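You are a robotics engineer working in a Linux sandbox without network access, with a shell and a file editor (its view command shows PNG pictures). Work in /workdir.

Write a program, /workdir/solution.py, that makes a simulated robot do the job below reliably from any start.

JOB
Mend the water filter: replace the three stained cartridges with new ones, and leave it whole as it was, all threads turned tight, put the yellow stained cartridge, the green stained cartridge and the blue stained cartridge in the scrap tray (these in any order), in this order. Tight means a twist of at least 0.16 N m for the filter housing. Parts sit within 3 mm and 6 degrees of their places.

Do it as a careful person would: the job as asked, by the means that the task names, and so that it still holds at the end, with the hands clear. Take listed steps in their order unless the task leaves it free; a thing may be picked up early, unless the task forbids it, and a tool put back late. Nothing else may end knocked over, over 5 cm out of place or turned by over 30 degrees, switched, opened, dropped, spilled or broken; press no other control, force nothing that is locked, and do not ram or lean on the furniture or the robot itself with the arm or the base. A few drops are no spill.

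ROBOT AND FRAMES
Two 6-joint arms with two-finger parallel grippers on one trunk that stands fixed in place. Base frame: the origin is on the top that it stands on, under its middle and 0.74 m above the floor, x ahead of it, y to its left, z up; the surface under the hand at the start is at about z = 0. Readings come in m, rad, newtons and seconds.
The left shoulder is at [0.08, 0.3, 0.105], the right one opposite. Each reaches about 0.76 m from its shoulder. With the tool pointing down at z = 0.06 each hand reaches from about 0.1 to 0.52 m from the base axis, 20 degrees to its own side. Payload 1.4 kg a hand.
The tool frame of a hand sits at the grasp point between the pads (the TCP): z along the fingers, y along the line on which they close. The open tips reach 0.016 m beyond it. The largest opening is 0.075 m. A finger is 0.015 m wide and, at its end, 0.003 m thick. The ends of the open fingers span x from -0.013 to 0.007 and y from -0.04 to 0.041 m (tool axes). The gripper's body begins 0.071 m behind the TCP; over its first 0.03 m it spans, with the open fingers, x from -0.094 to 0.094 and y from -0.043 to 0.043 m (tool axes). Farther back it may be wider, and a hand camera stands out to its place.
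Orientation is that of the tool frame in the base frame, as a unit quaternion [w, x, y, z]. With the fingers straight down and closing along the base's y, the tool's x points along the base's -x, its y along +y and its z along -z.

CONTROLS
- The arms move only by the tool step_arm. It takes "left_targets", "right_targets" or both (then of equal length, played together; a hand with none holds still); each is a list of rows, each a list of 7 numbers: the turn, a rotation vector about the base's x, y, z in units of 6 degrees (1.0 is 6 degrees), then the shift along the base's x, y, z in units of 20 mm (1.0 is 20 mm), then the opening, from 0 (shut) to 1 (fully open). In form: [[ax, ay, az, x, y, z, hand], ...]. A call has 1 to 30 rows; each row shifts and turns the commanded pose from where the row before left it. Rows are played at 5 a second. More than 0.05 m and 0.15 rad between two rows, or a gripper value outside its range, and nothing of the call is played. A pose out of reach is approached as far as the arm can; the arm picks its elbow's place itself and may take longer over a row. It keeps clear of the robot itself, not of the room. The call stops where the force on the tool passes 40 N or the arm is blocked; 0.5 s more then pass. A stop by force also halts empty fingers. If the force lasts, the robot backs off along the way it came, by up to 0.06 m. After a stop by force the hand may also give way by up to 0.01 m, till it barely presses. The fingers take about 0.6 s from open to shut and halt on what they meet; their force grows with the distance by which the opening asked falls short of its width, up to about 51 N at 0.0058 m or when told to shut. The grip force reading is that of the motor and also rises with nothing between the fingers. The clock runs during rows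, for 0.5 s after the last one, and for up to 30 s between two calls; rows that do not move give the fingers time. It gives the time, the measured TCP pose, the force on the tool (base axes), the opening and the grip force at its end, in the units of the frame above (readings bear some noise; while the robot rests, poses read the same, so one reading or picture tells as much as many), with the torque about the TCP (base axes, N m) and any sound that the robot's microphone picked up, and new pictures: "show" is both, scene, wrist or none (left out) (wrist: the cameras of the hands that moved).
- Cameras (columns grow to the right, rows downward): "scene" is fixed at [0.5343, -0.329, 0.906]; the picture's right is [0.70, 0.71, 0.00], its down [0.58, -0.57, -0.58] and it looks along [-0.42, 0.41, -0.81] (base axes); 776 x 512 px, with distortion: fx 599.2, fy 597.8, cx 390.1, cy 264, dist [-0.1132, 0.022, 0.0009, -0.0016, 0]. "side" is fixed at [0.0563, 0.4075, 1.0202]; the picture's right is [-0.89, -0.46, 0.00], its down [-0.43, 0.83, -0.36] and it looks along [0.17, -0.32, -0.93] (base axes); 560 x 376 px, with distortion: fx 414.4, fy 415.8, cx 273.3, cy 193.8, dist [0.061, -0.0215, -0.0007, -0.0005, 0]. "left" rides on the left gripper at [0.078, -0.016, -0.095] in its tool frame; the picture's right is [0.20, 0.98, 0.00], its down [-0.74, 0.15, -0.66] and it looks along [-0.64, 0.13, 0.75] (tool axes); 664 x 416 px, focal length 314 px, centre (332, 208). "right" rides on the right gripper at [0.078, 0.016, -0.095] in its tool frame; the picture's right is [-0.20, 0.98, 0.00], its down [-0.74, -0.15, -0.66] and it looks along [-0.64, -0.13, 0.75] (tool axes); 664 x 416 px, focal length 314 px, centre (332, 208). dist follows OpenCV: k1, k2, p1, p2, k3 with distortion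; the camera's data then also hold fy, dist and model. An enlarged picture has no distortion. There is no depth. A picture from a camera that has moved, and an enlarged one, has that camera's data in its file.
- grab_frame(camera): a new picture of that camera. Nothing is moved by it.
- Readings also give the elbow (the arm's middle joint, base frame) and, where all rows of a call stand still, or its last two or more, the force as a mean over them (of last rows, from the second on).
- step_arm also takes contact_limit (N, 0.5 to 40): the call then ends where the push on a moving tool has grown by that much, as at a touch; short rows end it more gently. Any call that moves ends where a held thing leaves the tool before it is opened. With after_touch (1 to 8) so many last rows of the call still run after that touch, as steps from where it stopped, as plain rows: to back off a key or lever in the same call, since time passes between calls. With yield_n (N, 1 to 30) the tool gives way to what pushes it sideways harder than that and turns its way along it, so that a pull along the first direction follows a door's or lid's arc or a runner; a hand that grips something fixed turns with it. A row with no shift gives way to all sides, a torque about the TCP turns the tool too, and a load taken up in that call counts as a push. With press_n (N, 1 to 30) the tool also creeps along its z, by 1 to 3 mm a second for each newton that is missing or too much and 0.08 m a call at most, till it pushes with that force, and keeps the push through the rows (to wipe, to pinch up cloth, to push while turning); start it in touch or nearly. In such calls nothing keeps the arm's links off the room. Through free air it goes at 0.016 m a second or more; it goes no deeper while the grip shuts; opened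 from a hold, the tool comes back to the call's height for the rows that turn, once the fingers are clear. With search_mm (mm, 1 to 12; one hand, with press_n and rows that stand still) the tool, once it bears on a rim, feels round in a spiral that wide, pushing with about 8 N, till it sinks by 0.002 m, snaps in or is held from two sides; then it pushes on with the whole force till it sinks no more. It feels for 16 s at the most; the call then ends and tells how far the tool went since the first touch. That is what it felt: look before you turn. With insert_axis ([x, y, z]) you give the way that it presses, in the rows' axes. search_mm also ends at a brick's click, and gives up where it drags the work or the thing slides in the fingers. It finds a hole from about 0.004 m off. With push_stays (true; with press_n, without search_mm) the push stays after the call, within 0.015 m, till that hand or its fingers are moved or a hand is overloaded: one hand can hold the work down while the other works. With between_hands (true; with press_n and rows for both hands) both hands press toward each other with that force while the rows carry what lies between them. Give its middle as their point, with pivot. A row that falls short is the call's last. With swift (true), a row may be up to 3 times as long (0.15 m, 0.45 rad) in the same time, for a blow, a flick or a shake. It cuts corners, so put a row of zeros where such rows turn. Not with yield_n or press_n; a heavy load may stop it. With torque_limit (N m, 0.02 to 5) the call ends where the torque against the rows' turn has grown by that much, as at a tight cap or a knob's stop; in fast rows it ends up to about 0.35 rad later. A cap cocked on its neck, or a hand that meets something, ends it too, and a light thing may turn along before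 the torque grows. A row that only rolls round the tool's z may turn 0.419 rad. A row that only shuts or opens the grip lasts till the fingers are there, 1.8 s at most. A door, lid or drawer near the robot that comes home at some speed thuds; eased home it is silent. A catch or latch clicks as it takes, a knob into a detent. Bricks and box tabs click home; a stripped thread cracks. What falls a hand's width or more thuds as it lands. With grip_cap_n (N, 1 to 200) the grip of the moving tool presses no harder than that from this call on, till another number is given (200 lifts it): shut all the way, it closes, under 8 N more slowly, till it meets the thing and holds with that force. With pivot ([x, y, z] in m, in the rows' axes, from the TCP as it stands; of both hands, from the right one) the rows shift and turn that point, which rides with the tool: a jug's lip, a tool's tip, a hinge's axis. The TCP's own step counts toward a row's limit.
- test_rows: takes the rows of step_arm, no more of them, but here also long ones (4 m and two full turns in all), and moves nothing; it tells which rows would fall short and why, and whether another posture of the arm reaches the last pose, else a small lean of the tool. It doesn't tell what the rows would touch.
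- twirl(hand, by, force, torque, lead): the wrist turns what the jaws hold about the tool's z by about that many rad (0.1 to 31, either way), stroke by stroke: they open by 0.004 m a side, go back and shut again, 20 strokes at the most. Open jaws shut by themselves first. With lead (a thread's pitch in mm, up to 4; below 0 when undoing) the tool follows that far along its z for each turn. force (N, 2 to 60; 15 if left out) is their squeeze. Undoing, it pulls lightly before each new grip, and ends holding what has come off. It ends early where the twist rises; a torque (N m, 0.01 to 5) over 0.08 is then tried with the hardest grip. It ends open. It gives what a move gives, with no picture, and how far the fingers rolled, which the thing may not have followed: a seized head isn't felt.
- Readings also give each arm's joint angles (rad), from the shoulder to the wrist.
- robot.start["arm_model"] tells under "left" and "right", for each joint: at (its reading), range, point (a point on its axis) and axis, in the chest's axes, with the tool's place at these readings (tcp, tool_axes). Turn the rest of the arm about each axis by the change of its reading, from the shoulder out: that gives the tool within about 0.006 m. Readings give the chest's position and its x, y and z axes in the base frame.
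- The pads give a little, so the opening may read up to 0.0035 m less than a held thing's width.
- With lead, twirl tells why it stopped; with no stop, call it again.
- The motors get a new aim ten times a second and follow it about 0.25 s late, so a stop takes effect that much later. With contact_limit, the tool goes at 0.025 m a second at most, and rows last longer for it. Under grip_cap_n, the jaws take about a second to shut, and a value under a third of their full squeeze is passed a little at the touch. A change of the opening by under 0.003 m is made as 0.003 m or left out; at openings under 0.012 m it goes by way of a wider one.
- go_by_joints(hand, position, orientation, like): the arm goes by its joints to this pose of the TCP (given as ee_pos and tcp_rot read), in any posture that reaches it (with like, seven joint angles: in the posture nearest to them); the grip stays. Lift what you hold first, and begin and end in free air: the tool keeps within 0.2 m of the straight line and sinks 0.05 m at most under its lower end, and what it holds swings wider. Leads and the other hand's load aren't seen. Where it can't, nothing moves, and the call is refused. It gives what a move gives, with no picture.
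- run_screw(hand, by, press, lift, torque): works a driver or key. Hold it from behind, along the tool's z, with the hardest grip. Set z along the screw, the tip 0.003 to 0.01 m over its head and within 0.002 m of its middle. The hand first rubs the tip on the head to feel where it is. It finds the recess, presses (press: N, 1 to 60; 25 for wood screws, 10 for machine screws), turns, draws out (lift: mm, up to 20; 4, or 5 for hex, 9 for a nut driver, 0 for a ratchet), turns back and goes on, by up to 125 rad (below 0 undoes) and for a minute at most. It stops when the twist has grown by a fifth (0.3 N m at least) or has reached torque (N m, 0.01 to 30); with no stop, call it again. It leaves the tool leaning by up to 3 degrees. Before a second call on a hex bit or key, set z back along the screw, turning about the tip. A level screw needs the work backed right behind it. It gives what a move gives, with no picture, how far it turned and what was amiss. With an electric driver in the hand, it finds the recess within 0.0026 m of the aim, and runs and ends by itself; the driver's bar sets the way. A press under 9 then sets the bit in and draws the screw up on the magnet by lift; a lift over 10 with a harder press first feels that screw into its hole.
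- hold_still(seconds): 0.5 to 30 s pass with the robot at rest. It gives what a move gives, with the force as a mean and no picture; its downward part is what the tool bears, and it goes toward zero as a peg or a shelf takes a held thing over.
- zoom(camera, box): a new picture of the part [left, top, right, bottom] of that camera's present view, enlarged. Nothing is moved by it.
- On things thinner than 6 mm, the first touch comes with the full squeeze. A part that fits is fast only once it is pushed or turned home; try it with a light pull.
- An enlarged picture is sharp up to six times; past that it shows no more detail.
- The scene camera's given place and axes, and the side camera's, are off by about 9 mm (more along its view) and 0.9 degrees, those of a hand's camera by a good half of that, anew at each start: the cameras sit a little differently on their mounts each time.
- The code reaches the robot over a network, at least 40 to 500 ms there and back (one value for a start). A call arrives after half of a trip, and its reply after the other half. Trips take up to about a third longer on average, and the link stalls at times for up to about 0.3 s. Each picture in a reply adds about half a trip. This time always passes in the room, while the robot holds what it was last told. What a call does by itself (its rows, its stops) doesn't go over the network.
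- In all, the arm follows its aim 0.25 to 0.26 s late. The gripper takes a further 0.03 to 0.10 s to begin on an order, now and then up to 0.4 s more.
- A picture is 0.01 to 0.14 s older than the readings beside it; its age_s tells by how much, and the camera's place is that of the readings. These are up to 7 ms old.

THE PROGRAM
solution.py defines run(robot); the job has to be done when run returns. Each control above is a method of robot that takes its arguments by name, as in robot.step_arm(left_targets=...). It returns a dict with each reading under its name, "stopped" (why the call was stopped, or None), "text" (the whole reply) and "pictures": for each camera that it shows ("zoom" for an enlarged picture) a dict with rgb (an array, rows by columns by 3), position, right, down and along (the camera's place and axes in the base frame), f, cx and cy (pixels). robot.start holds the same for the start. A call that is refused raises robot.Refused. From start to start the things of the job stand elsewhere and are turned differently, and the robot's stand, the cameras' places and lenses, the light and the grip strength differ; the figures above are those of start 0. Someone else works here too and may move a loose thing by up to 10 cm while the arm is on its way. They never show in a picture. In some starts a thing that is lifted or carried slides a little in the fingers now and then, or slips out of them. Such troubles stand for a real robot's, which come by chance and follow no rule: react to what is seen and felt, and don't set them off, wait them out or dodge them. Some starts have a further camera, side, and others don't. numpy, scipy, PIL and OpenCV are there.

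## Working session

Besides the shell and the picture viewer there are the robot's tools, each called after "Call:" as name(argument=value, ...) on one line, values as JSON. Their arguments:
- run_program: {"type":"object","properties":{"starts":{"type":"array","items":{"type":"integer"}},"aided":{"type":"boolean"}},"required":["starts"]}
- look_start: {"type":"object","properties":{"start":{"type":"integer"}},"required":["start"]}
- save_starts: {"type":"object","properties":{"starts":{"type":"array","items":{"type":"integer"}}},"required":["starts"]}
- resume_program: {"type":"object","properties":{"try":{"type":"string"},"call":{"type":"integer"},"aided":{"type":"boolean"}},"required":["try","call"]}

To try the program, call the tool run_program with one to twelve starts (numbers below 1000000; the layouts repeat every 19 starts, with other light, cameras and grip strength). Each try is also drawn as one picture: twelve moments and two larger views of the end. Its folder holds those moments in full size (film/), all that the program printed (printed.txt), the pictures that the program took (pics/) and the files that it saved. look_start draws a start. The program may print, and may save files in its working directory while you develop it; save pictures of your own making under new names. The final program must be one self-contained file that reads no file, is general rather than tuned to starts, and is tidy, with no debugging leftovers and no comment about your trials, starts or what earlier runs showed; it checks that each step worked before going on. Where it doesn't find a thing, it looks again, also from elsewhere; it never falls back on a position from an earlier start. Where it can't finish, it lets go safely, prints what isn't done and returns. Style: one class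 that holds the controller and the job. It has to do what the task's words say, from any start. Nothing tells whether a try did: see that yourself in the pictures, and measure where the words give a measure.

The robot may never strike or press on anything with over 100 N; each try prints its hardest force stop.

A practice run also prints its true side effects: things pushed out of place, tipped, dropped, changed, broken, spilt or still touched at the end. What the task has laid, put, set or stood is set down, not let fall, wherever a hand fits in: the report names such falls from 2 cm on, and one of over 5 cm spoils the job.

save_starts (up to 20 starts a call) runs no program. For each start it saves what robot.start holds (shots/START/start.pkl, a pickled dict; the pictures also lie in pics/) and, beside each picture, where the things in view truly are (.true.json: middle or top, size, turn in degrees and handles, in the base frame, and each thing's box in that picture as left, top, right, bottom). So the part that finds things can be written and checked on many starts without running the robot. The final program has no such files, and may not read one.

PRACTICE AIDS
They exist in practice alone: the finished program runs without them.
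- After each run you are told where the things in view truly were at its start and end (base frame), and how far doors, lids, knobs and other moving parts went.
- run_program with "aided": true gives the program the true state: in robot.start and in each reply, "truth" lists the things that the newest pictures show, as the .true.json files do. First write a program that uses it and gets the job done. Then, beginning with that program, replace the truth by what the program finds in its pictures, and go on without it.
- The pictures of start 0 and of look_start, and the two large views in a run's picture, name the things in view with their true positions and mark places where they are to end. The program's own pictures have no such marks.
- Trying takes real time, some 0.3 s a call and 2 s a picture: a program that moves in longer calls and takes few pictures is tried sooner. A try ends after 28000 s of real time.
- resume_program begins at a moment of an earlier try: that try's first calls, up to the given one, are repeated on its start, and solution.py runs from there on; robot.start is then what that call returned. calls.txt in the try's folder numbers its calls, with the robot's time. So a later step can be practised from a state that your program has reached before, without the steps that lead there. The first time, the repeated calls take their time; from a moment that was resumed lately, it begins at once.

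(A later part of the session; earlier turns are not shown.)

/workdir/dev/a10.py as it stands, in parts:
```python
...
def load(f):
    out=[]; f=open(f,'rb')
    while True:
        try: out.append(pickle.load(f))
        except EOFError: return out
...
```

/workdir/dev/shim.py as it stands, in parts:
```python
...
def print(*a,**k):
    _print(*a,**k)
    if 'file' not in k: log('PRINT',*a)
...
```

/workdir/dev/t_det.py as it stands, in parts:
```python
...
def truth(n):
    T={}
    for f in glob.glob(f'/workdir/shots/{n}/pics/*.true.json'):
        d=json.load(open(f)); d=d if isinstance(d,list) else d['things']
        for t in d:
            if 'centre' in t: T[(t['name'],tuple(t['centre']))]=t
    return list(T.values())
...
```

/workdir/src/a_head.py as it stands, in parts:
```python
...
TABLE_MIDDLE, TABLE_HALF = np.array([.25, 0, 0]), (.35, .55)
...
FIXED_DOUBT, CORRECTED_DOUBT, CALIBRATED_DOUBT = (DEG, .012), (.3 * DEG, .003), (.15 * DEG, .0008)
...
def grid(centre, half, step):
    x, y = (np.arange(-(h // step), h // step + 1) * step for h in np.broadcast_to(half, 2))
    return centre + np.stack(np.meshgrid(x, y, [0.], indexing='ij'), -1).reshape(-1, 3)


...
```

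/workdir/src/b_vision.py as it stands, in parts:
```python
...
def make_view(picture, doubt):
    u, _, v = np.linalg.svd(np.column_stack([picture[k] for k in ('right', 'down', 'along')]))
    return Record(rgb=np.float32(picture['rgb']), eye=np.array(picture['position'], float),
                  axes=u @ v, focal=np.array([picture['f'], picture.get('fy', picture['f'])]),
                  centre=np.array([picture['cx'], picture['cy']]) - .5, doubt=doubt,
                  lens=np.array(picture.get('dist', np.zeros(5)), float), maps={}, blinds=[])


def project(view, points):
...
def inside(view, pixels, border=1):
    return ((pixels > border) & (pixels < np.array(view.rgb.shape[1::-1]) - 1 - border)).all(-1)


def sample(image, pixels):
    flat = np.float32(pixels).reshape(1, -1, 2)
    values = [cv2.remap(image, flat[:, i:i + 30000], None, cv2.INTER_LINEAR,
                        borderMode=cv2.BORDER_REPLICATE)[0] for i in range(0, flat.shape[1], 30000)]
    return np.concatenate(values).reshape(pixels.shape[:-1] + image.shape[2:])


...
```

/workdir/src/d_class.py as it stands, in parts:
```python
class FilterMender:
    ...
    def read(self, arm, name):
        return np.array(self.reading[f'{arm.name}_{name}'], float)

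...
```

```bash
cd /workdir && sed -n 431,850p src/d_class.py
```

```text
        q, eyes, optics, pivots, weights = map(np.array, zip(*arm.sights))
        levers = np.einsum('nj,nji->ni', pivots - eyes, optics)
        first = forward(arm.side, arm.first)[0]

        def misses(model):
            place, axes, _ = true_pose(arm.side, q, model)
            eye, mount = camera_mount(arm.side, model)
            seem = np.c_[turn_vector(axes @ mount @ optics.transpose(0, 2, 1)),
                         place + np.einsum('nij,nj->ni', axes, eye + levers @ mount.T) - pivots]
            found = [model / MODEL_SPREAD, np.einsum('nij,nj->ni', weights, seem).ravel(),
                     (true_pose(arm.side, arm.first, model)[0] - first) / [.025, .025, .012]]
            if arm.tips is not None:
                sight = (FINGERTIP + np.outer([-1, 1], [0, .039, 0]) - eye) @ mount
                found.append((sight[:, :2] / sight[:, 2:] - arm.tips).ravel() / .002)
            return np.concatenate(found)

        arm.model = least_squares(misses, arm.model, x_scale=MODEL_SPREAD, loss='soft_l1',
                                  f_scale=2., max_nfev=25).x

    def measure_filter(self, view):
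        """Update the filter's place; gives the view as corrected by it, or None."""
        parts = self.filter_parts()
        for freedom, wide in (([0, 0, .02, .004, .004, 0], False), ([0, 0, .15, .04, .04, 0], True)):
            seen = fit(view, parts, freedom, self.blinds(*parts), wide)
            if seen.edges > 50 and seen.share > .5 and seen.score > .6:
                first, centre, last = (item.foot for item in seen.parts[:3])
                self.set_filter(centre, np.arctan2(*(last - first)[1::-1]))
                return seen.view
        return None

    def measure(self, view, thing):
        """Update the thing's place from a view of a hand camera; tells whether it was seen."""
        if thing.site != 'station':
            guesses = self.candidates(view, thing, middle(thing), .14, 2)
            return any(self.confirm(view, thing, guess) for score, guess in guesses if score > .45)
        view = self.measure_filter(view)
        if view is None:
            return False
        for wide in (False, True):
            seen = fit(view, [thing], ON_STATION, self.blinds(thing), wide)
            if seen.edges > 30 and seen.share > .45 and seen.score > .55:
                thing.foot, thing.axis = seen.parts[0].foot, seen.parts[0].axis
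                offset = thing.foot - self.station(thing.colour)
                thing.seated = (np.hypot(*offset[:2]) < .004 and thing.axis[2] > np.cos(4 * DEG)
                                and offset[2] < self.seat_height(thing) + .003)
                return True
        return False

    def seat_height(self, thing):
        return THREAD_RISE if thing.bands is HOUSING_BANDS else 0.

    def station_marks(self, colour):
        rings = [ring(other, self.station(other)) for other in (*COLOURS, colour)]
        return marks(rings + [housing for housing in self.housings.values() if housing.tight])[::2]

    def inspect(self, arm, thing, near):
        """Measure a thing with the hand camera, from up to three places."""
        points, visited = marks([thing]), []
        blinds = [other for other in self.placed(thing) if other.site != 'station']
        if thing.site == 'station':
            points = np.vstack([points, points, self.station_marks(thing.colour)])
        else:
            blinds = self.placed(thing)
        for _ in range(3):
            if self.measure(self.look(arm, points, blinds, near, visited), thing):
                return
        if thing.site != 'station' or not getattr(thing, 'tight', False):
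            thing.site, thing.seated = None, False
        raise RuntimeError(f'{thing.name} is not where it was')

    def measure_load(self, arm, view):
        """Update how the load lies in the fingers."""
        place, axes = self.pose(arm)
        view = Record(**{**vars(view), 'doubt': (.02 * DEG, .0001)})
        for wide in (False, True):
            seen = fit(view, [carried(arm.grasp, place, axes)], IN_FINGERS * (1 + wide), (), wide,
                       axes, place)
            if seen.edges > 30 and seen.share > .45:
                arm.grasp = seen_from(seen.parts[0], place, axes)
                return True
        return False

    # ------------------------------------------------------------ planning grasps

    def rise(self, thing, site):
        """How far the thing has to go straight up to be free, and the open hand to be above it."""
        if site == 'station' and thing.bands is HOUSING_BANDS:
            return CARTRIDGE_LENGTH + .012 - THREAD_RISE
        return .06

    def ways(self, arm, thing, grasp, target, rise):
        """Tool poses that have the grasped thing at the target, for each spin, with their merit."""
        axes = frame(target.axis) @ about(2, SPINS) @ frame(grasp.axis).T
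        place = target.foot - axes @ grasp.foot
        q = true_angles(arm.side, place + np.outer([0, rise / 2, rise], UP)[:, None], axes, arm.model)
        merit = ramp(joint_margin(q).min(0), .05, .2)
        usable = merit > 0
        if usable.any():
            room = self.clearance(arm, q[:, usable], [thing], loaded=False).min(0)
            merit[usable] = np.minimum(merit[usable], ramp(room, .003, .022))
        merit *= 1 - .15 * np.abs(q[0, :, 4] - np.pi / 2) - .08 * np.abs(q[0, :, 5])
        return place, axes, q[2], merit

    def best_way(self, arm, thing, grasp, target, site):
        rise = self.rise(thing, site)
        place, axes, hover, merit = self.ways(arm, thing, grasp, target, rise)
        i = merit.argmax()
        if merit[i] <= 0:
            raise RuntimeError(f'the {arm.name} hand has no room for {thing.name}')
        return Record(place=place[i], axes=axes[i], hover=hover[i], above=place[i] + rise * UP)

    def merits(self, thing, target, site):
        """For each arm and tilt: how well the thing can be taken from the target or put there."""
        rise = self.rise(thing, site)
        return np.array([[self.ways(arm, thing, grasp_of(thing, tilt), target, rise)[3].max()
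                          for tilt in TILTS] for arm in self.arms]) * (1 - .02 * np.arange(len(TILTS)))

    def seat(self, thing):
        return part(thing.bands, self.station(thing.colour) + self.seat_height(thing) * UP)

    def tray_places(self, thing):
        """Places in the tray, those first that have room around them and leave most to the rest."""
        axes = about(2, self.tray.angle)
        feet = self.tray.centre + grid(TRAY_FLOOR * UP, TRAY_HALF - .039, .02) @ axes.T
        others = [middle(other) for other in self.placed(thing)]
        room = np.linalg.norm((feet[:, None] - others)[..., :2], axis=-1).min(1)
        far = np.linalg.norm(feet - self.centre, axis=1)
        order = np.argsort(-np.minimum(room, .075) - .05 * far)
        return [part(thing.bands, feet[i]) for i in order if room[i] > .05]

    def table_places(self, thing):
        """Bare places on the table, those first that have room around them and are near."""
        feet = grid(TABLE_MIDDLE, (.25, .45), .025)
        free = np.any([bare(self.fixed_view(name), feet, thing.radius + .015)
                       for name in self.cameras], 0)
        room = distance(feet + .02 * UP, self.solids(thing)) - thing.radius
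        ahead = (feet - self.centre) @ heading(self.row + np.pi / 2)
        reach = np.min([np.linalg.norm((feet - arm_base(arm.side))[:, :2], axis=1)
                        for arm in self.arms], 0)
        cost = (np.linalg.norm(feet - self.station(thing.colour), axis=1) + 5 * np.maximum(.07 - room, 0)
                + 2 * np.maximum(.22 - reach, 0) + 2 * np.maximum(.14 - ahead, 0))
        free &= (room > .025) & ~self.in_tray(feet, -.03) & (ahead > -.05)
        return [part(thing.bands, feet[i]) for i in np.argsort(cost) if free[i]]

    def plan(self, thing, targets, site, onward=None):
        """The (merit, arm, tilt, target) for a transfer; onward are the merits of its next goal."""
        holder = [arm for arm in self.arms if arm.load is thing]
        source = None if holder else self.merits(thing, thing, thing.site)
        best = (0, None, None, None)
        for rank, target in enumerate(targets[:60]):
            if best[0] > .8 - .015 * rank:
                break
            there = self.merits(thing, target, site)
            if holder:
                arm, tilt = holder[0], None
                merit = self.ways(arm, thing, arm.grasp, target, self.rise(thing, site))[3].max()
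            else:
                both = np.minimum(source, there) + .01 * (source + there) * (source * there > 0)
                i, k = np.unravel_index(both.argmax(), both.shape)
                merit, arm, tilt = both[i, k], self.arms[i], TILTS[k]
            if onward is not None:
                merit = min(merit, .05 + np.minimum(there, onward).max())
            if merit * (1 - .01 * rank) > best[0]:
                best = (merit * (1 - .01 * rank), arm, tilt, target)
        return best

    # ------------------------------------------------------------ handling

    def pick(self, arm, thing, tilt):
        grasp = grasp_of(thing, tilt)
        self.inspect(arm, thing, self.best_way(arm, thing, grasp, thing, thing.site).hover)
        way = self.best_way(arm, thing, grasp, thing, thing.site)
        self.travel(arm, way.hover)
        self.approach(arm, way.place, way.axes, .002)
        self.grip(arm, thing)
        arm.grasp = seen_from(thing, *self.pose(arm))
        arm.grasp.foot[1] -= (arm.grasp.foot + thing.grip_height * arm.grasp.axis)[1]
        arm.load, thing.site, thing.seated = thing, 'hand', False
        self.line(arm, way.above, way.axes, step=.01, learn=.3)
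        if not self.holds(arm, thing):
            raise RuntimeError(f'{thing.name} slipped out of the fingers')

    def load_height(self, arm, target):
        """How far the foot of the load still is above the target."""
        return (carried(arm.grasp, *self.pose(arm)).foot - target.foot)[2]

    def lower(self, arm, way, target):
        """Set the load down on what lies under it."""
        for push in (.004, .008, .013):
            self.line(arm, way.place - push * UP, way.axes, step=.005, learn=0)
            if self.load_height(arm, target) < .002:
                return
        raise RuntimeError(f'{arm.load.name} does not come down')

    def release(self, arm, way, site):
        thing, left = arm.load, carried(arm.grasp, *self.pose(arm))
        self.set_fingers(arm, FULL_GAP)
        thing.foot, thing.axis, thing.site, arm.load = left.foot, left.axis, site, None
        self.line(arm, way.place + .06 * UP, way.axes, step=.01)
        self.inspect(arm, thing, self.angles(arm))

    def set_down(self, arm, target, site):
        thing = arm.load
        self.travel(arm, self.best_way(arm, thing, arm.grasp, target, site).hover)
        self.measure_load(arm, self.hand_view(arm))
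        way = self.best_way(arm, thing, arm.grasp, target, site)
        self.line(arm, way.place + .012 * UP, way.axes)
        self.lower(arm, way, target)
        self.release(arm, way, site)

    def insert(self, arm):
        """Put the load on its station: a cartridge over the spigot, a housing over the neck."""
        thing, visited = arm.load, []
        near = self.best_way(arm, thing, arm.grasp, self.seat(thing), 'station').hover
        blinds = [other for other in self.placed() if other.site != 'station']
        for _ in range(3):
            view = self.look(arm, self.station_marks(thing.colour), blinds, near, visited)
            self.measure_load(arm, view)
            view.blinds.append(carried(arm.grasp, *self.pose(arm)))
            if self.measure_filter(view):
                break
        else:
            raise RuntimeError('the filter is not where it was')
        target = self.seat(thing)
        way = self.best_way(arm, thing, arm.grasp, target, 'station')
        entry = (NECK_HEIGHT - THREAD_RISE) if thing.bands is HOUSING_BANDS else SPIGOT_HEIGHT
        self.travel(arm, way.hover)
        for _ in range(3):
            self.approach(arm, way.place + (entry + .005) * UP, way.axes, .001)
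            pressed = way.place + (entry - .011) * UP
            self.line(arm, pressed, way.axes, step=.004, learn=0)
            if self.load_height(arm, target) > max(entry - .006, entry / 2):
                self.wiggle(arm, pressed, way.axes)
            if self.load_height(arm, target) < max(entry - .006, entry / 2):
                if thing.bands is not HOUSING_BANDS:
                    self.lower(arm, way, target)
                return self.release(arm, way, 'station')
            self.line(arm, way.place + (entry + .015) * UP, way.axes, step=.005, learn=0)
            self.measure_load(arm, self.hand_view(arm))
            way.place, way.axes = upright_pose(arm.grasp, way.axes, target)
        self.line(arm, way.above, way.axes, step=.01)
        raise RuntimeError(f'{thing.name} does not go on its station')

    def wiggle(self, arm, place, axes):
        """Circle and twist the load a little while it bears lightly on a rim."""
        t = np.linspace(0, 1, 25)[1:]
        radius = .004 * np.sin(np.pi * t)[:, None]
        self.drive(arm, true_angles(arm.side, place + radius * heading(4 * np.pi * t),
                                    about(2, .2 * np.sin(2 * np.pi * t)) @ axes, arm.model), learn=0)

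    def transfer(self, thing, site):
        """Bring the thing to its station or the tray, by way of the table if need be."""
        targets = [self.seat(thing)] if site == 'station' else self.tray_places(thing)
        merit, arm, tilt, target = self.plan(thing, targets, site)
        if merit < .15:
            return self.park(thing, site)
        if not arm.load:
            self.pick(arm, thing, tilt)
        if site == 'station':
            return self.insert(arm)
        self.set_down(arm, target, site)

    def park(self, thing, site):
        """Stand the thing on the table, where it can be taken again for the given site."""
        goal = self.seat(thing) if site == 'station' else self.tray_places(thing)[0]
        merit, arm, tilt, target = self.plan(thing, self.table_places(thing), 'table',
                                             self.merits(thing, goal, site))
        if not merit:
            raise RuntimeError(f'no way was found to move {thing.name}')
        if not arm.load:
            self.pick(arm, thing, tilt)
        self.set_down(arm, target, 'table')

    # ------------------------------------------------------------ the threads

    def plan_strokes(self, housing, arms):
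        """The arm, and the tool's axes at the ends of the longest stroke that has room."""
        best, target = (0, None, None, None), part(housing.bands, housing.foot)
        for arm, tilt in product(arms, TILTS[:7]):
            _, axes, hover, merit = self.ways(arm, housing, grasp_of(housing, tilt), target, .05)
            for first, steps in product(range(len(SPINS)), range(3, 9)):
                span = np.arange(first, first + steps + 1) % len(SPINS)
                value = min(merit[span].min(), .7) * steps ** .7 * (1 - .5 * abs(tilt - 22 * DEG))
                if value > best[0]:
                    best = (value + .01 * merit[span].mean(), arm, axes[span[[0, -1]]],
                            hover[span[[0, -1]]])
        if not best[0]:
            raise RuntimeError(f'there is no room to turn {housing.name}')
        return best[1:]

    def wind(self, housing, way, amount):
        """Turn a housing by strokes, undoing it if way is 1; tells whether it came tight."""
        arm, _, hovers = self.plan_strokes(housing, self.arms)
        self.inspect(arm, housing, hovers.mean(0))
        _, ends, hovers = self.plan_strokes(housing, [arm])
        (first, last), turned, tight = ends[::way], 0, False
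        self.travel(arm, hovers[::way][0])
        while turned < amount and not tight:
            place = housing.foot + housing.grip_height * UP
            self.line(arm, place, first, swing=.12)
            self.grip(arm, housing)
            housing.free = housing.tight = False
            before = self.pose(arm)[1]
            if way > 0:
                self.line(arm, place + .001 * UP, last, swing=.1, learn=0)
            else:
                tight = self.tightening_stroke(arm, place - .002 * UP, last)
            step = abs(turn_vector(self.pose(arm)[1] @ before.T)[2])
            height = housing.foot[2] + way * step * THREAD_PITCH / (2 * np.pi)
            housing.foot = np.r_[housing.foot[:2], np.clip(height, DECK, DECK + THREAD_RISE)]
            turned += step
            self.set_fingers(arm, FULL_GAP)
        place, axes = self.pose(arm)
        self.line(arm, place + .05 * UP, axes)
        return arm, tight

    def tightening_stroke(self, arm, place, last):
        """One clockwise stroke; tells whether the twist of a tight thread was felt."""
        if self.line(arm, place, last, swing=.075, learn=0, torque_limit=.3):
            if self.read(arm, 'moment')[2] < TIGHT_TWIST - .1:
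                return False
        felt = 0
        for _ in range(5):
            command = forward(arm.side, arm.command)
            onward = inverse(arm.side, command[0], about(2, -4 * DEG) @ command[1])
            if joint_margin(onward) < .01:
                break
            self.send(arm, [onward])
            felt += self.read(arm, 'moment')[2] > TIGHT_TWIST
            if felt == 2:
                return True
        return False

    def unscrew(self, housing):
        risen = (housing.foot[2] - DECK) / THREAD_PITCH * 2 * np.pi * (not housing.tight)
        self.wind(housing, 1, max(THREAD_TURN - risen, 0) + 2.2)
        housing.free = True

    def tighten(self, housing):
        arm, tight = self.wind(housing, -1, THREAD_TURN + 2.5 * np.pi)
        self.inspect(arm, housing, self.angles(arm))
        if not (tight and housing.seated and housing.foot[2] < DECK + .002):
            housing.seated = housing.seated and housing.foot[2] < DECK + THREAD_RISE / 2
            raise RuntimeError(f'{housing.name} did not come tight')
        housing.tight, housing.foot, housing.axis = True, self.station(housing.colour), UP

    # ------------------------------------------------------------ the job

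    def next_step(self):
        """The first thing that is still to do, or None."""
        if self.centre is None:
            return self.find_filter
        for arm in self.arms:
            if len(arm.sights) < 6:
                return partial(self.calibrate, arm)
        if not self.tray:
            return self.find_tray
        if any(thing.site is None for thing in self.things):
            return self.find_things
        for colour in COLOURS:
            housing, stained, new = self.housings[colour], self.stained[colour], self.new[colour]
            if housing.site == 'station' and not (housing.free or new.seated and housing.seated):
                return partial(self.unscrew, housing)
            if not new.seated:
                if housing.site in ('station', 'hand'):
                    return partial(self.park, housing, 'station')
                if stained.site in ('station', 'hand'):
                    return partial(self.park, stained, 'tray')
                return partial(self.transfer, new, 'station')
            if not housing.seated:
                return partial(self.transfer, housing, 'station')
            if not housing.tight:
                return partial(self.tighten, housing)
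        for stained in self.stained.values():
            if stained.site != 'tray':
                return partial(self.transfer, stained, 'tray')
        return None

    def free_hands(self):
        """After a setback: note a lost load, let go of what is fixed, and rise into free air."""
        for arm in (arm for arm in self.arms if arm.rest is None):
            if arm.load and not self.holds(arm, arm.load):
                arm.load.site, arm.load = None, None
            if not arm.load and arm.gap < FULL_GAP:
                self.set_fingers(arm, FULL_GAP)
            place, axes = self.pose(arm)
            q = true_angles(arm.side, place + np.outer(np.arange(1, 13) * .01, UP), axes, arm.model)
            q = np.vstack([self.angles(arm), q[np.cumprod(joint_margin(q) > .04) > 0]])
            self.drive(arm, q[:np.minimum(self.clearance(arm, q), .02).argmax() + 1], learn=0)

    def begin(self):
        for arm in self.arms:
            self.realign(arm)
            x, y, _ = self.pose(arm)[0]
            self.line(arm, np.array([x - .04, y, .2]), attitude(0., 20 * DEG))

    def work(self):
        setbacks = 0
        for _ in range(90):
            step = self.next_step()
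            if step is None or setbacks > 12:
                break
            try:
                step()
            except RuntimeError as setback:
                print(f'Setback: {setback}.')
                setbacks += 1
                self.free_hands()
        for arm in self.arms:
            self.rest(arm)


def run(robot):
    mender = FilterMender(robot)
    mender.begin()
    mender.work()
```

```bash
cd /workdir && cat dev/shim.py dev/build.py dev/t_det.py dev/mo.py; ls runs | tail -5; ls runs/019_start0; ls shots/0
```

```text
# ======== dev shim
import pickle as _pk, time as _tm, os as _os, json as _js, traceback as _tb
np.set_printoptions(precision=1,suppress=True,linewidth=220)
_L=open('log.txt','w'); _S=Record(n=0,depth=0,truth={},m=None,t0=_tm.time(),pic='')
def log(*a): print(f'{_S.n:4d}'+' '*_S.depth,*a,file=_L,flush=True)
def _short(x):
    if isinstance(x,Record):
        return getattr(x,'name',None) or (f'part{x.foot*1e3}' if hasattr(x,'foot') else 'rec')
    if isinstance(x,(float,np.floating)): return f'{x:.2f}'
    if isinstance(x,(np.ndarray,list,dict)): return '.'
    if isinstance(x,tuple): return '('+','.join(map(_short,x))+')'
    return str(x)
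def _tr(thing):
    nm='filter housing' if thing.bands is HOUSING_BANDS else 'stained cartridge' if 'stained' in thing.name else 'filter cartridge'
    T=_S.truth.get(nm)
    if not T or thing.foot is None: return ''
    c=middle(thing); t=min(T,key=lambda t:np.linalg.norm(np.array(t['centre'])-c))
    return f" TRUE {np.array(t['centre'])*1e3} tilt {t['tilt']} yaw {t['yaw']} d={(c-t['centre'])*1e3}"
def _wrap(name,post=None,pre=True):
    f=getattr(FilterMender,name)
    def g(s,*a,**k):
        if pre: log('>',name,*map(_short,a))
        _S.depth+=1
        try: r=f(s,*a,**k)
        finally: _S.depth-=1
        if post: post(s,r,*a,**k)
        return r
    setattr(FilterMender,name,g)
def _call(s,control,**k):
    _S.n+=1; r=_call0(s,control,**k)
    if r.get('truth'):
        new={}
        for t in r['truth']: new.setdefault(t['name'],[]).append(t)
        _S.truth.update(new)
    extra=[l for l in r['text'].split('\n') if l and not l.startswith(('t:','left_','right_','chest','left joints allow','right joints allow','truth'))]
    if (extra and control not in('zoom','grab_frame')) or r['stopped']: log('!!',control,r['stopped'],str(extra)[:200])
    return r
_call0=FilterMender.call; FilterMender.call=_call
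_fit0=fit
def fit(view,parts,freedom,others=(),wide=False,*a,**k):
    r=_fit0(view,parts,freedom,others,wide,*a,**k)
    log(f'fit n{len(parts)} w{int(wide)} edges {r.edges} share {r.share:.2f} score {r.score:.2f} d={(r.parts[0].foot-parts[0].foot)*1e3} cam {(r.view.eye-view.eye)*1e3} {turn_vector(r.view.axes@view.axes.T)/DEG}')
    if _CFG.get('draw',1):
        im=cv2.cvtColor(np.uint8(view.rgb),cv2.COLOR_RGB2BGR); v=r.view
        for it in r.parts:
            for e in outlines(v.eye,it):
                hid=hidden(e[0],v.eye,[*r.parts,*others,*v.blinds])
                for p,h in zip(project(v,e[0]),hid):
                    if abs(p).max()<3000: cv2.circle(im,(int(p[0]*8),int(p[1]*8)),8,(90,90,90) if h else (255,0,255),-1,cv2.LINE_AA,3)
        _os.makedirs('fits',exist_ok=True); _S.k=getattr(_S,'k',0)+1 if getattr(_S,'kn',0)==_S.n else 0; _S.kn=_S.n
        cv2.imwrite(f'fits/{_S.n:04d}_{_S.k}.jpg',im)
        vv={kk:vv for kk,vv in vars(view).items() if kk not in('maps','rgb')}; vv['png']=cv2.imencode('.png',np.uint8(view.rgb))[1] if not _S.k else None
        _pk.dump((vv,parts,freedom,others,wide,a,k),open(f'fits/{_S.n:04d}_{_S.k}.pkl','wb'))
    return r
def _st(s,arm): return f"F={s.read(arm,'contact_force')} M={s.read(arm,'moment')*100} gap={s.read(arm,'finger_gap')*1e3:.1f} gf={s.read(arm,'finger_force'):.0f}"
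def _p_line(s,r,arm,place,axes,*a,**k):
    p,R=s.pose(arm); pt=arm.grasp.foot if arm.load else np.zeros(3)
    log(f"line {arm.name[0]} {place*1e3} e={(p-place+(R-axes)@pt)*1e3} er={turn_vector(R@axes.T)/DEG} {_st(s,arm)}")
def _p_travel(s,r,arm,goal):
    p,R=s.pose(arm); g,G,_=true_pose(arm.side,goal,arm.model)
    log(f"travel {arm.name[0]} {g*1e3} az {np.arctan2(G[1,2],G[0,2])/DEG:.0f} tilt {np.arccos(-G[2,2])/DEG:.0f} e={(p-g)*1e3} clr {s.clearance(arm,goal[None])[0]*1e3:.0f}")
def _p_thing(s,r,view,thing,*a):
    if r: log(f"= {thing.name} {thing.site} seated {thing.seated} foot {thing.foot*1e3} tilt {np.arccos(min(thing.axis[2],1))/DEG:.1f}"+(f" off {(thing.foot-s.station(thing.colour))*1e3}" if thing.site=='station' else '')+_tr(thing))
def _p_load(s,r,arm,view):
    g=arm.grasp; c=carried(g,*s.pose(arm)); t=Record(**{**vars(arm.load),'foot':c.foot,'axis':c.axis})
    log(f"= load {r} grip {(g.foot+g.axis*arm.load.grip_height)*1e3} tilt {np.arctan2(-g.axis[0],-g.axis[2])/DEG:.1f} {g.axis[1]/DEG:.1f}"+_tr(t))
def _p_model(s,r,arm):
    z=arm.model; log('model',z[:6]/DEG,z[6:12]*1e3,z[12:15]/DEG,z[15:]*1e3,None if arm.tips is None else arm.tips.ravel()*314)
for _n in 'find_filter calibrate find_tray find_things unscrew tighten park transfer pick insert set_down inspect free_hands wiggle release'.split(): _wrap(_n)
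_wrap('line',_p_line,0); _wrap('approach',_p_line,0); _wrap('travel',_p_travel,0); _wrap('measure',_p_thing,0); _wrap('confirm',_p_thing,0)
_wrap('measure_load',_p_load,0); _wrap('solve_model',_p_model,0)
_wrap('measure_filter',lambda s,r,v:log('= filter',r is not None,s.centre*1e3,f'{s.row/DEG:.1f}'),0)
_wrap('plan',lambda s,r,*a,**k:log('= plan',_short(r)),0)
_wrap('tightening_stroke',lambda s,r,arm,*a:log('= stroke',r,_st(s,arm)),0)
_wrap('grip',lambda s,r,arm,*a:log('= grip',_st(s,arm)),0)
def _next(s):
    step=_next0(s); _os.makedirs('cp',exist_ok=True)
    _pk.dump({k:v for k,v in vars(s).items() if k not in('robot','reading')},open(f'cp/{_S.n}.pkl','wb'))
    _S.steps=getattr(_S,'steps',0)+1
    log(f"---- t={s.reading['t']:.0f} real={_tm.time()-_S.t0:.0f} cpu={_tm.process_time():.0f}")
    return None if _S.steps>_CFG.get('steps',999) else step
_next0=FilterMender.next_step; FilterMender.next_step=_next
_print=print
def print(*a,**k):
    _print(*a,**k)
    if 'file' not in k: log('PRINT',*a)
_run0=run
def run(robot):
    try:
        if not _CFG.get('resume'): return _run0(robot)
        m=FilterMender(robot); vars(m).update(_pk.load(open(_CFG['resume'],'rb'))); _S.n=int(_CFG['resume'].split('/')[-1][:-4])
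        for t in m.housings.values(): t.bands=HOUSING_BANDS
        m.work()
    except Exception:
        log(_tb.format_exc()); raise
import sys,glob
src=''.join(open(f).read() for f in sorted(glob.glob('/workdir/src/*.py')))
cfg=dict(a.split('=') for a in sys.argv[1:] if '=' in a)
for k in cfg:
    if cfg[k].isdigit(): cfg[k]=int(cfg[k])
if 'final' not in sys.argv: src+=f'\n_CFG={cfg!r}\n'+open('/workdir/dev/shim.py').read()
compile(src,'solution.py','exec'); open('/workdir/solution.py','w').write(src); print(len(src.split('\n')),'lines')
import sys,pickle,json,glob,time
exec(open('/workdir/src/a_head.py').read()+open('/workdir/src/b_vision.py').read())
np.set_printoptions(precision=3,suppress=True,linewidth=200)
def truth(n):
    T={}
    for f in glob.glob(f'/workdir/shots/{n}/pics/*.true.json'):
        d=json.load(open(f)); d=d if isinstance(d,list) else d['things']
        for t in d:
            if 'centre' in t: T[(t['name'],tuple(t['centre']))]=t
    return list(T.values())
if __name__=='__main__':
  for n in range(19):
    st=pickle.load(open(f'/workdir/shots/{n}/start.pkl','rb')); T=truth(n)
    new=np.array([t['centre'] for t in T if t['name']=='filter cartridge']); H=np.array(sorted([t['centre'] for t in T if t['name']=='filter housing'],key=lambda c:c[1]))
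    tray=[t['centre'] for t in T if t['name']=='scrap tray'][0]
    for cam in('scene','side'):
        if cam not in st['pictures']: continue
        v=make_view(st['pictures'][cam],FIXED_DOUBT); t0=time.time()
        sc,foot,ang=sight_filter(v); e=foot-H[1]
        line=f'{n:2d} {cam:5s} F {sc:.2f} {np.linalg.norm(e[:2])*1e3:3.0f} {ang/DEG:3.0f}'
        for c in COLOURS:
            S=sightings(v,cartridge_bands(c,'white'),grid(TABLE_MIDDLE+UP*.0475,TABLE_HALF,.004),[UP],[],2)+[(0,part([],[9,9,9]))]*2
            d=np.linalg.norm(new[:,:2]-S[0][1].foot[:2],axis=1).min()
            line+=f' | {c[0]} {S[0][0]:.2f}/{S[1][0]:.2f} {min(d*1e3,999):3.0f}'
        sc,c,a=sight_tray(v,TABLE_MIDDLE,TABLE_HALF,[])
        print(line,f'| T {sc:.2f} {np.linalg.norm((c-tray)[:2])*1e3:3.0f} {a/DEG:3.0f} {time.time()-t0:.1f}s')
import sys, cv2, numpy as np
# usage: mo.py out cols scale files...
out=sys.argv[1]; cols=int(sys.argv[2]); sc=float(sys.argv[3])
ims=[]
for f in sys.argv[4:]:
    im=cv2.imread(f); im=cv2.resize(im,None,fx=sc,fy=sc,interpolation=cv2.INTER_AREA if sc<1 else cv2.INTER_CUBIC)
    cv2.putText(im,f.split('/')[-1][:-4],(4,14),0,0.5,(0,0,255),1); ims.append(im)
H=max(i.shape[0] for i in ims); W=max(i.shape[1] for i in ims)
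rows=(len(ims)+cols-1)//cols
M=np.zeros((rows*H,cols*W,3),np.uint8)
for k,i in enumerate(ims): M[k//cols*H:k//cols*H+i.shape[0],k%cols*W:k%cols*W+i.shape[1]]=i
cv2.imwrite(out,M)
015_start12
016_start12
017_start0
018_start0
019_start0
calls.txt
cp
film
film.png
fits
log.txt
pics
printed.txt
solution.py
pics
start.pkl
```

```bash
cd /workdir && ls runs/019_start0/fits | tr '\n' ' ' | head -c 3000; echo; grep -n -E "^ ?1[3-6][0-9]" runs/019_start0/log.txt | cut -c1-220 | head -70
```

```text
0048_0.jpg 0048_0.pkl 0048_1.jpg 0048_1.pkl 0134_0.jpg 0134_0.pkl 0134_1.jpg 0134_1.pkl 0140_0.jpg 0140_0.pkl 0146_0.jpg 0146_0.pkl 0146_1.jpg 0146_1.pkl 0148_0.jpg 0148_0.pkl 0148_1.jpg 0148_1.pkl 0150_0.jpg 0150_0.pkl 0150_1.jpg 0150_1.pkl 0156_0.jpg 0156_0.pkl 0157_0.jpg 0157_0.pkl 0158_0.jpg 0158_0.pkl 0163_0.jpg 0163_0.pkl 0164_0.jpg 0164_0.pkl 0165_0.jpg 0165_0.pkl 0170_0.jpg 0170_0.pkl 0171_0.jpg 0171_0.pkl 0172_0.jpg 0172_0.pkl 0177_0.jpg 0177_0.pkl 0178_0.jpg 0178_0.pkl 0179_0.jpg 0179_0.pkl 0184_0.jpg 0184_0.pkl 0185_0.jpg 0185_0.pkl 0186_0.jpg 0186_0.pkl 0191_0.jpg 0191_0.pkl 0192_0.jpg 0192_0.pkl 0193_0.jpg 0193_0.pkl 0198_0.jpg 0198_0.pkl 0199_0.jpg 0199_0.pkl 0200_0.jpg 0200_0.pkl 0205_0.jpg 0205_0.pkl 0206_0.jpg 0206_0.pkl 0207_0.jpg 0207_0.pkl 0212_0.jpg 0212_0.pkl 0213_0.jpg 0213_0.pkl 0214_0.jpg 0214_0.pkl 0219_0.jpg 0219_0.pkl 0220_0.jpg 0220_0.pkl 0221_0.jpg 0221_0.pkl 0226_0.jpg 0226_0.pkl 0227_0.jpg 0227_0.pkl 0228_0.jpg 0228_0.pkl 0233_0.jpg 0233_0.pkl 0234_0.jpg 0234_0.pkl 0235_0.jpg 0235_0.pkl 
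70: 130  line l [345.9  -5.2 194.8] e=[0.2 0.4 0.4] er=[ 0.1 -0.2 -0.1] F=[-3.8  5.  -4.1] M=[-10.  -6.  -9.] gap=75.0 gf=0
71: 130 ---- t=265 real=333 cpu=3
72: 130 > park the housing of the blue station station
73: 132  = plan (0.73,left,0.52,part[175. 100.   0.])
74: 132  > pick left the housing of the blue station 0.52
75: 132   > inspect left the housing of the blue station .
76: 133    travel l [241.   57.4 178.5] az -27 tilt 20 e=[-0.8 -0.5  0.1] clr 48
77: 134      fit n5 w0 edges 286 share 0.90 score 0.95 d=[ 0.4 -0.8  0. ] cam [-0.   0.  -0.1] [ 0.  -0.1  0. ]
78: 134     = filter True [346.7  88.2  34. ] 89.3
79: 134     fit n1 w0 edges 91 share 0.89 score 1.00 d=[-0.3  0.8  0. ] cam [ 0.  -0.1  0. ] [-0. -0. -0.]
80: 134    = the housing of the blue station station seated True foot [345.5  -6.1  40.3] tilt 0.0 off [-0.1  0.7  6.3] TRUE [345.  -3.  99.] tilt 0 yaw 96.0 d=[ 0.5 -3.1  0.3]
81: 135   travel l [345.5  -6.1 246. ] az -45 tilt 30 e=[-1.5  0.6 -0.4] clr 69
82: 136   line l [345.6  -6.2 145.3] e=[ 0.4 -0.7 -3.2] er=[ 0.6  0.5 -0.3] F=[ 3.2 -4.9  2.5] M=[11.  8.  9.] gap=75.0 gf=0
83: 137   = grip F=[ 2.9 -5.   1.9] M=[9. 3. 2.] gap=56.9 gf=29
84: 138   line l [345.6  -6.2 246. ] e=[-1.4  3.9 -3.1] er=[ 0.7  0.7 -0. ] F=[-4.9  4.3 -5.5] M=[-7. -4. -7.] gap=56.9 gf=29
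85: 138  > set_down left part[175. 100.   0.] table
86: 139   travel l [174.9 100.2 161.3] az -60 tilt 29 e=[-2.6  3.6 -0.3] clr 58
87: 140    fit n1 w0 edges 66 share 0.93 score 1.00 d=[-0.5  0.2 -1.6] cam [-0. -0.  0.] [-0. -0. -0.]
88: 140   = load True grip [-0.9  0.4 -2. ] tilt 29.5 0.4 TRUE [171. 106. 117.] tilt 0 yaw 81.0 d=[ 1.4 -2.2  0.1]
89: 141   line l [174.8  99.6 114.8] e=[-2.   1.5 -2.9] er=[ 0.9  0.4 -0. ] F=[0.5 0.5 1.5] M=[4. 8. 5.] gap=56.9 gf=29
90: 142   line l [174.8  99.6  98.8] e=[ 0.5 -0.7  4.9] er=[-0.4 -0.4 -0.4] F=[-0.9 -1.2  4.5] M=[16. 11.  5.] gap=56.9 gf=29
91: 142   > release left rec table
92: 144    line l [174.8  99.6 162.8] e=[ 1.8 -0.3  0.8] er=[-0.2  0.1  0.3] F=[-1.4  2.1 -3.2] M=[ -7. -13.  -2.] gap=74.9 gf=0
93: 144    > inspect left the housing of the blue station .
94: 145     travel l [140.1 163.8 156.5] az -51 tilt 17 e=[0.2 2.9 2.4] clr 33
95: 146       fit n1 w1 edges 22 share 0.20 score 0.54 d=[  5.9 -19.8   0. ] cam [-0.   0.1 -0. ] [0. 0. 0.]
96: 146       fit n1 w1 edges 106 share 0.92 score 0.55 d=[-2.8  8.5  0.1] cam [ 0.  -0.  -0.4] [ 0.1  0.1 -0. ]
97: 147     travel l [181.8 134.4 152.7] az -98 tilt 16 e=[ 1.9 -4.4  2.1] clr 25
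98: 148       fit n1 w1 edges 4 share 0.19 score 0.37 d=[-8.   8.2 -0. ] cam [ 0. -0.  0.] [-0. -0. -0.]
99: 148       fit n1 w1 edges 13 share 0.17 score 0.32 d=[22.1  4.2  0. ] cam [-0.1 -0.  -0. ] [ 0.  0. -0.]
100: 149     travel l [143.3 107.4 155.9] az -7 tilt 12 e=[-0.3 -0.3  0.8] clr 25
101: 150       fit n1 w1 edges 23 share 0.20 score 0.75 d=[2.4 5.8 0. ] cam [-0. -0. -0.] [-0.  0. -0.]
102: 150       fit n1 w1 edges 24 share 0.21 score 0.72 d=[ 13.4 -13.1   0. ] cam [-0.  0. -0.] [-0.  0.  0.]
103: 150 PRINT Setback: the housing of the blue station is not where it was.
104: 150 > free_hands
105: 151 ---- t=304 real=377 cpu=5
106: 151 > find_things
107: 153  travel l [151.8 514.3 234.4] az 66 tilt 27 e=[-0.4  2.4  1.2] clr 90
108: 156   fit n1 w1 edges 14 share 0.13 score 0.69 d=[-0.5 -5.7  0. ] cam [ 0.   0.2 -0.2] [-0. -0. -0.]
109: 157   fit n1 w1 edges 14 share 0.12 score 0.74 d=[ 0.3  2.2 -0. ] cam [-0.  -0.1  0.2] [-0.  0.  0.]
110: 158   fit n1 w1 edges 3 share 0.03 score 0.70 d=[-2.7  9.4 -0. ] cam [ 0.1 -0.4  0.4] [-0.1 -0.   0. ]
111: 159  travel l [277.5 379.8 234.4] az 21 tilt 27 e=[0.4 4.  2.9] clr 90
112: 160  travel r [ 270.2 -377.1  226.5] az -22 tilt 23 e=[ 0.2 -1.  -2.8] clr 79
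113: 163   fit n1 w1 edges 12 share 0.11 score 0.75 d=[-1.2 -0.1 -0. ] cam [0.  0.  0.7] [ 0.1 -0.  -0. ]
114: 164   fit n1 w1 edges 13 share 0.11 score 0.75 d=[-0.2  2.3 -0. ] cam [ 0.  -0.1  0.4] [-0.   0.1 -0. ]
115: 165   fit n1 w1 edges 15 share 0.15 score 0.73 d=[-4.3  1.8 -0. ] cam [ 0.2 -0.1  0.1] [ 0. -0.  0.]
116: 166  travel l [-12.3 527.  234.4] az 106 tilt 27 e=[-1.6 -6.9  1.6] clr 90
117: 167  travel r [   4.3 -509.7  226.5] az -107 tilt 23 e=[-1.9 -1.7  8. ] clr 79
```

View /workdir/start0/pics/000_scene.png

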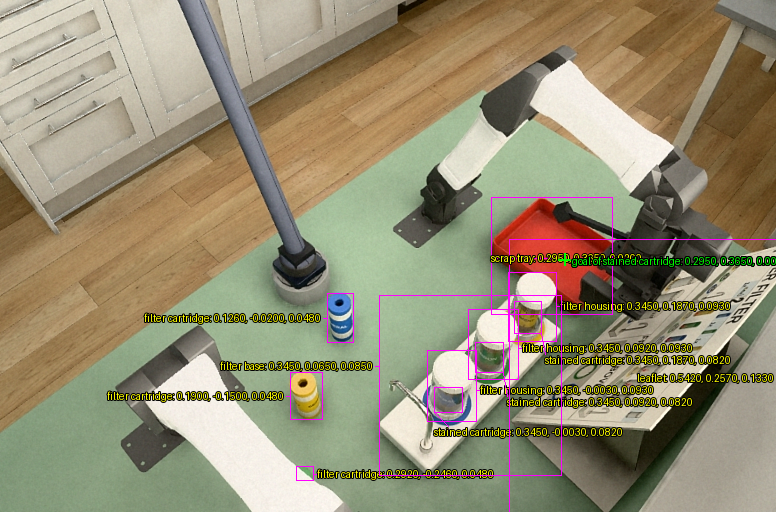

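```bash
cd /workdir && python dev/mo.py /tmp/m.png 2 1 runs/019_start0/fits/0146_1.jpg runs/019_start0/fits/0148_0.jpg runs/019_start0/fits/0150_0.jpg runs/019_start0/fits/0140_0.jpg; ls runs/019_start0/pics | sed -n 1,60p | tr '\n' ' '; cat runs/019_start0/printed.txt | head -30
```

```text
060_zoom.json 060_zoom.png 063_left.json 063_left.png 161_scene.json 161_scene.png 162_side.json 162_side.png 164_left.json 164_left.png 171_left.json 171_left.png 177_left.json 177_left.png 180_left.json 180_left.png 182_left.json 182_left.png 186_scene.json 186_scene.png 187_side.json 187_side.png 188_zoom.json 188_zoom.png 189_zoom.json 189_zoom.png 190_zoom.json 190_zoom.png 193_scene.json 193_scene.png 194_side.json 194_side.png 195_zoom.json 195_zoom.png 196_zoom.json 196_zoom.png 197_zoom.json 197_zoom.png 200_scene.json 200_scene.png 201_side.json 201_side.png 202_zoom.json 202_zoom.png 203_zoom.json 203_zoom.png 204_zoom.json 204_zoom.png 207_scene.json 207_scene.png 208_side.json 208_side.png 209_zoom.json 209_zoom.png 210_zoom.json 210_zoom.png 211_zoom.json 211_zoom.png 214_scene.json 214_scene.png Setback: the housing of the blue station is not where it was.
Setback: the housing of the blue station was not found.
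Setback: the housing of the blue station was not found.
Setback: the housing of the blue station was not found.
Setback: the housing of the blue station was not found.
```

View /tmp/m.png

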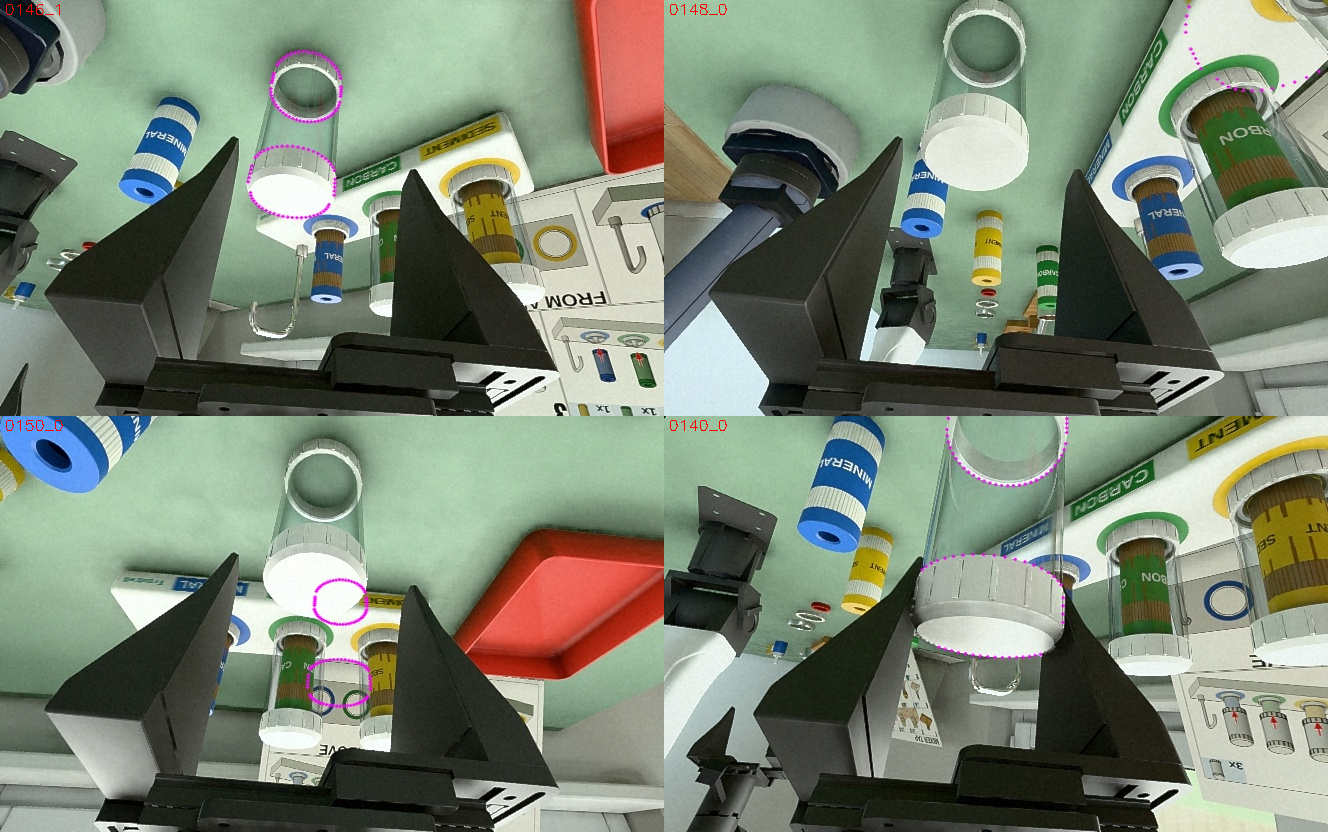

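```bash
cd /workdir && cat > dev/t_tint.py <<'E'
import sys; sys.argv=['x']
exec(open('/workdir/dev/t_det.py').read().split("if __name__")[0])
for n in range(19):
    st=pickle.load(open(f'/workdir/shots/{n}/start.pkl','rb')); T=truth(n)
    H=np.array(sorted([t['centre'] for t in T if t['name']=='filter housing'],key=lambda c:c[1]))
    line=f'{n:2d}'
    for cam in('scene','side','left','right'):
        if cam not in st['pictures']: line+=' |'+' '*33; continue
        v=make_view(st['pictures'][cam],FIXED_DOUBT)
        g=grid(TABLE_MIDDLE,(.25,.45),.01); px=project(v,g); ok=inside(v,px)
        c=sample(v.rgb,px[ok])+1; t=c/c.sum(1,keepdims=True)
        gr=lambda c:(c[...,1]-(c[...,0]+c[...,2])/2)/c.mean(-1)
        G=gr(c); hsv=cv2.cvtColor(np.float32(c).reshape(-1,1,3)/256,cv2.COLOR_RGB2HSV)[:,0]
        m=G>np.percentile(G,60)
        w=v.rgb.reshape(-1,3)+1; s=(w.max(1)-w.min(1))/w.max(1); ww=w[(w.min(1)>150)&(w.max(1)<250)&(s<.13)]
        line+=f' | g{np.median(G[m]):.2f} s{np.median(hsv[m,1]):.2f} h{np.median(hsv[m,0]):3.0f} v{np.median(hsv[m,2]):.2f} w{np.median(gr(ww)) if len(ww) else 0:5.2f}'
    print(line)
E
python dev/t_tint.py
```

```text
 0 | g0.18 s0.20 h 98 v0.63 w 0.02 | g0.17 s0.21 h 91 v0.57 w 0.01 | g0.19 s0.18 h113 v0.56 w 0.05 | g0.18 s0.21 h 94 v0.59 w 0.02
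 1 | g0.19 s0.20 h 99 v0.65 w 0.03 | g0.19 s0.18 h113 v0.64 w 0.04 | g0.17 s0.21 h 88 v0.53 w 0.03 | g0.20 s0.19 h109 v0.63 w 0.04
 2 | g0.19 s0.18 h123 v0.60 w 0.03 | g0.20 s0.20 h102 v0.56 w 0.03 | g0.18 s0.22 h 94 v0.43 w 0.02 | g0.19 s0.20 h100 v0.58 w 0.04
 3 | g0.17 s0.19 h 98 v0.59 w 0.01 | g0.16 s0.19 h 95 v0.62 w 0.01 | g0.16 s0.18 h 97 v0.54 w 0.02 | g0.20 s0.18 h122 v0.58 w 0.03
 4 | g0.20 s0.19 h123 v0.44 w 0.03 | g0.18 s0.18 h130 v0.47 w 0.02 | g0.17 s0.17 h108 v0.50 w 0.02 | g0.19 s0.18 h113 v0.60 w 0.03
 5 | g0.20 s0.20 h109 v0.55 w 0.04 | g0.17 s0.17 h109 v0.57 w 0.01 | g0.17 s0.22 h 84 v0.41 w 0.01 | g0.20 s0.18 h113 v0.55 w 0.03
 6 | g0.19 s0.18 h111 v0.52 w 0.02 | g0.19 s0.22 h 93 v0.54 w 0.02 | g0.18 s0.21 h 95 v0.45 w 0.01 | g0.19 s0.20 h101 v0.58 w 0.02
 7 | g0.18 s0.19 h105 v0.61 w 0.03 | g0.19 s0.20 h104 v0.60 w 0.04 | g0.21 s0.27 h 92 v0.54 w 0.03 | g0.20 s0.20 h105 v0.61 w 0.04
 8 | g0.18 s0.18 h132 v0.59 w 0.03 | g0.17 s0.16 h113 v0.63 w 0.02 | g0.18 s0.18 h132 v0.57 w 0.03 | g0.19 s0.18 h127 v0.60 w 0.03
 9 | g0.22 s0.22 h135 v0.50 w 0.04 | g0.17 s0.16 h117 v0.61 w 0.02 | g0.20 s0.20 h 95 v0.45 w 0.03 | g0.22 s0.22 h138 v0.50 w 0.06
10 | g0.20 s0.19 h115 v0.56 w 0.04 | g0.19 s0.17 h120 v0.61 w 0.04 | g0.19 s0.18 h125 v0.61 w 0.04 | g0.20 s0.18 h116 v0.57 w 0.04
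11 | g0.16 s0.17 h138 v0.57 w 0.01 | g0.16 s0.17 h138 v0.62 w 0.01 | g0.17 s0.20 h143 v0.41 w 0.01 | g0.17 s0.18 h136 v0.59 w 0.02
12 | g0.21 s0.21 h138 v0.52 w 0.04 | g0.19 s0.19 h104 v0.55 w 0.03 | g0.18 s0.21 h 94 v0.54 w 0.02 | g0.19 s0.23 h 90 v0.49 w 0.02
13 | g0.16 s0.15 h119 v0.53 w 0.01 | g0.15 s0.15 h125 v0.64 w 0.01 | g0.15 s0.15 h125 v0.61 w 0.01 | g0.16 s0.16 h113 v0.76 w 0.02
14 | g0.18 s0.20 h 98 v0.52 w 0.01 | g0.21 s0.21 h106 v0.50 w 0.05 | g0.19 s0.22 h 93 v0.78 w 0.03 | g0.26 s0.31 h 96 v0.35 w 0.04
15 | g0.20 s0.21 h140 v0.58 w 0.04 | g0.18 s0.18 h133 v0.53 w 0.03 | g0.17 s0.17 h114 v0.44 w 0.02 | g0.19 s0.21 h144 v0.63 w 0.04
16 | g0.19 s0.17 h121 v0.61 w 0.04 | g0.20 s0.18 h117 v0.56 w 0.03 | g0.19 s0.20 h138 v0.52 w 0.03 | g0.20 s0.20 h129 v0.53 w 0.03
17 | g0.22 s0.20 h113 v0.49 w 0.04 | g0.22 s0.20 h114 v0.54 w 0.04 | g0.22 s0.29 h 95 v0.39 w 0.03 | g0.20 s0.24 h 89 v0.48 w 0.02
18 | g0.15 s0.14 h118 v0.61 w 0.01 | g0.18 s0.18 h134 v0.56 w 0.02 | g0.16 s0.16 h128 v0.49 w 0.01 | g0.16 s0.16 h111 v0.48 w-0.01
```

```bash
cd /workdir && python dev/mo.py /tmp/m.png 5 0.4 $(for n in $(seq 0 18); do ls shots/$n/pics/*scene.png; done) runs/019_start0/pics/186_scene.png
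```

```text
(no output)
```

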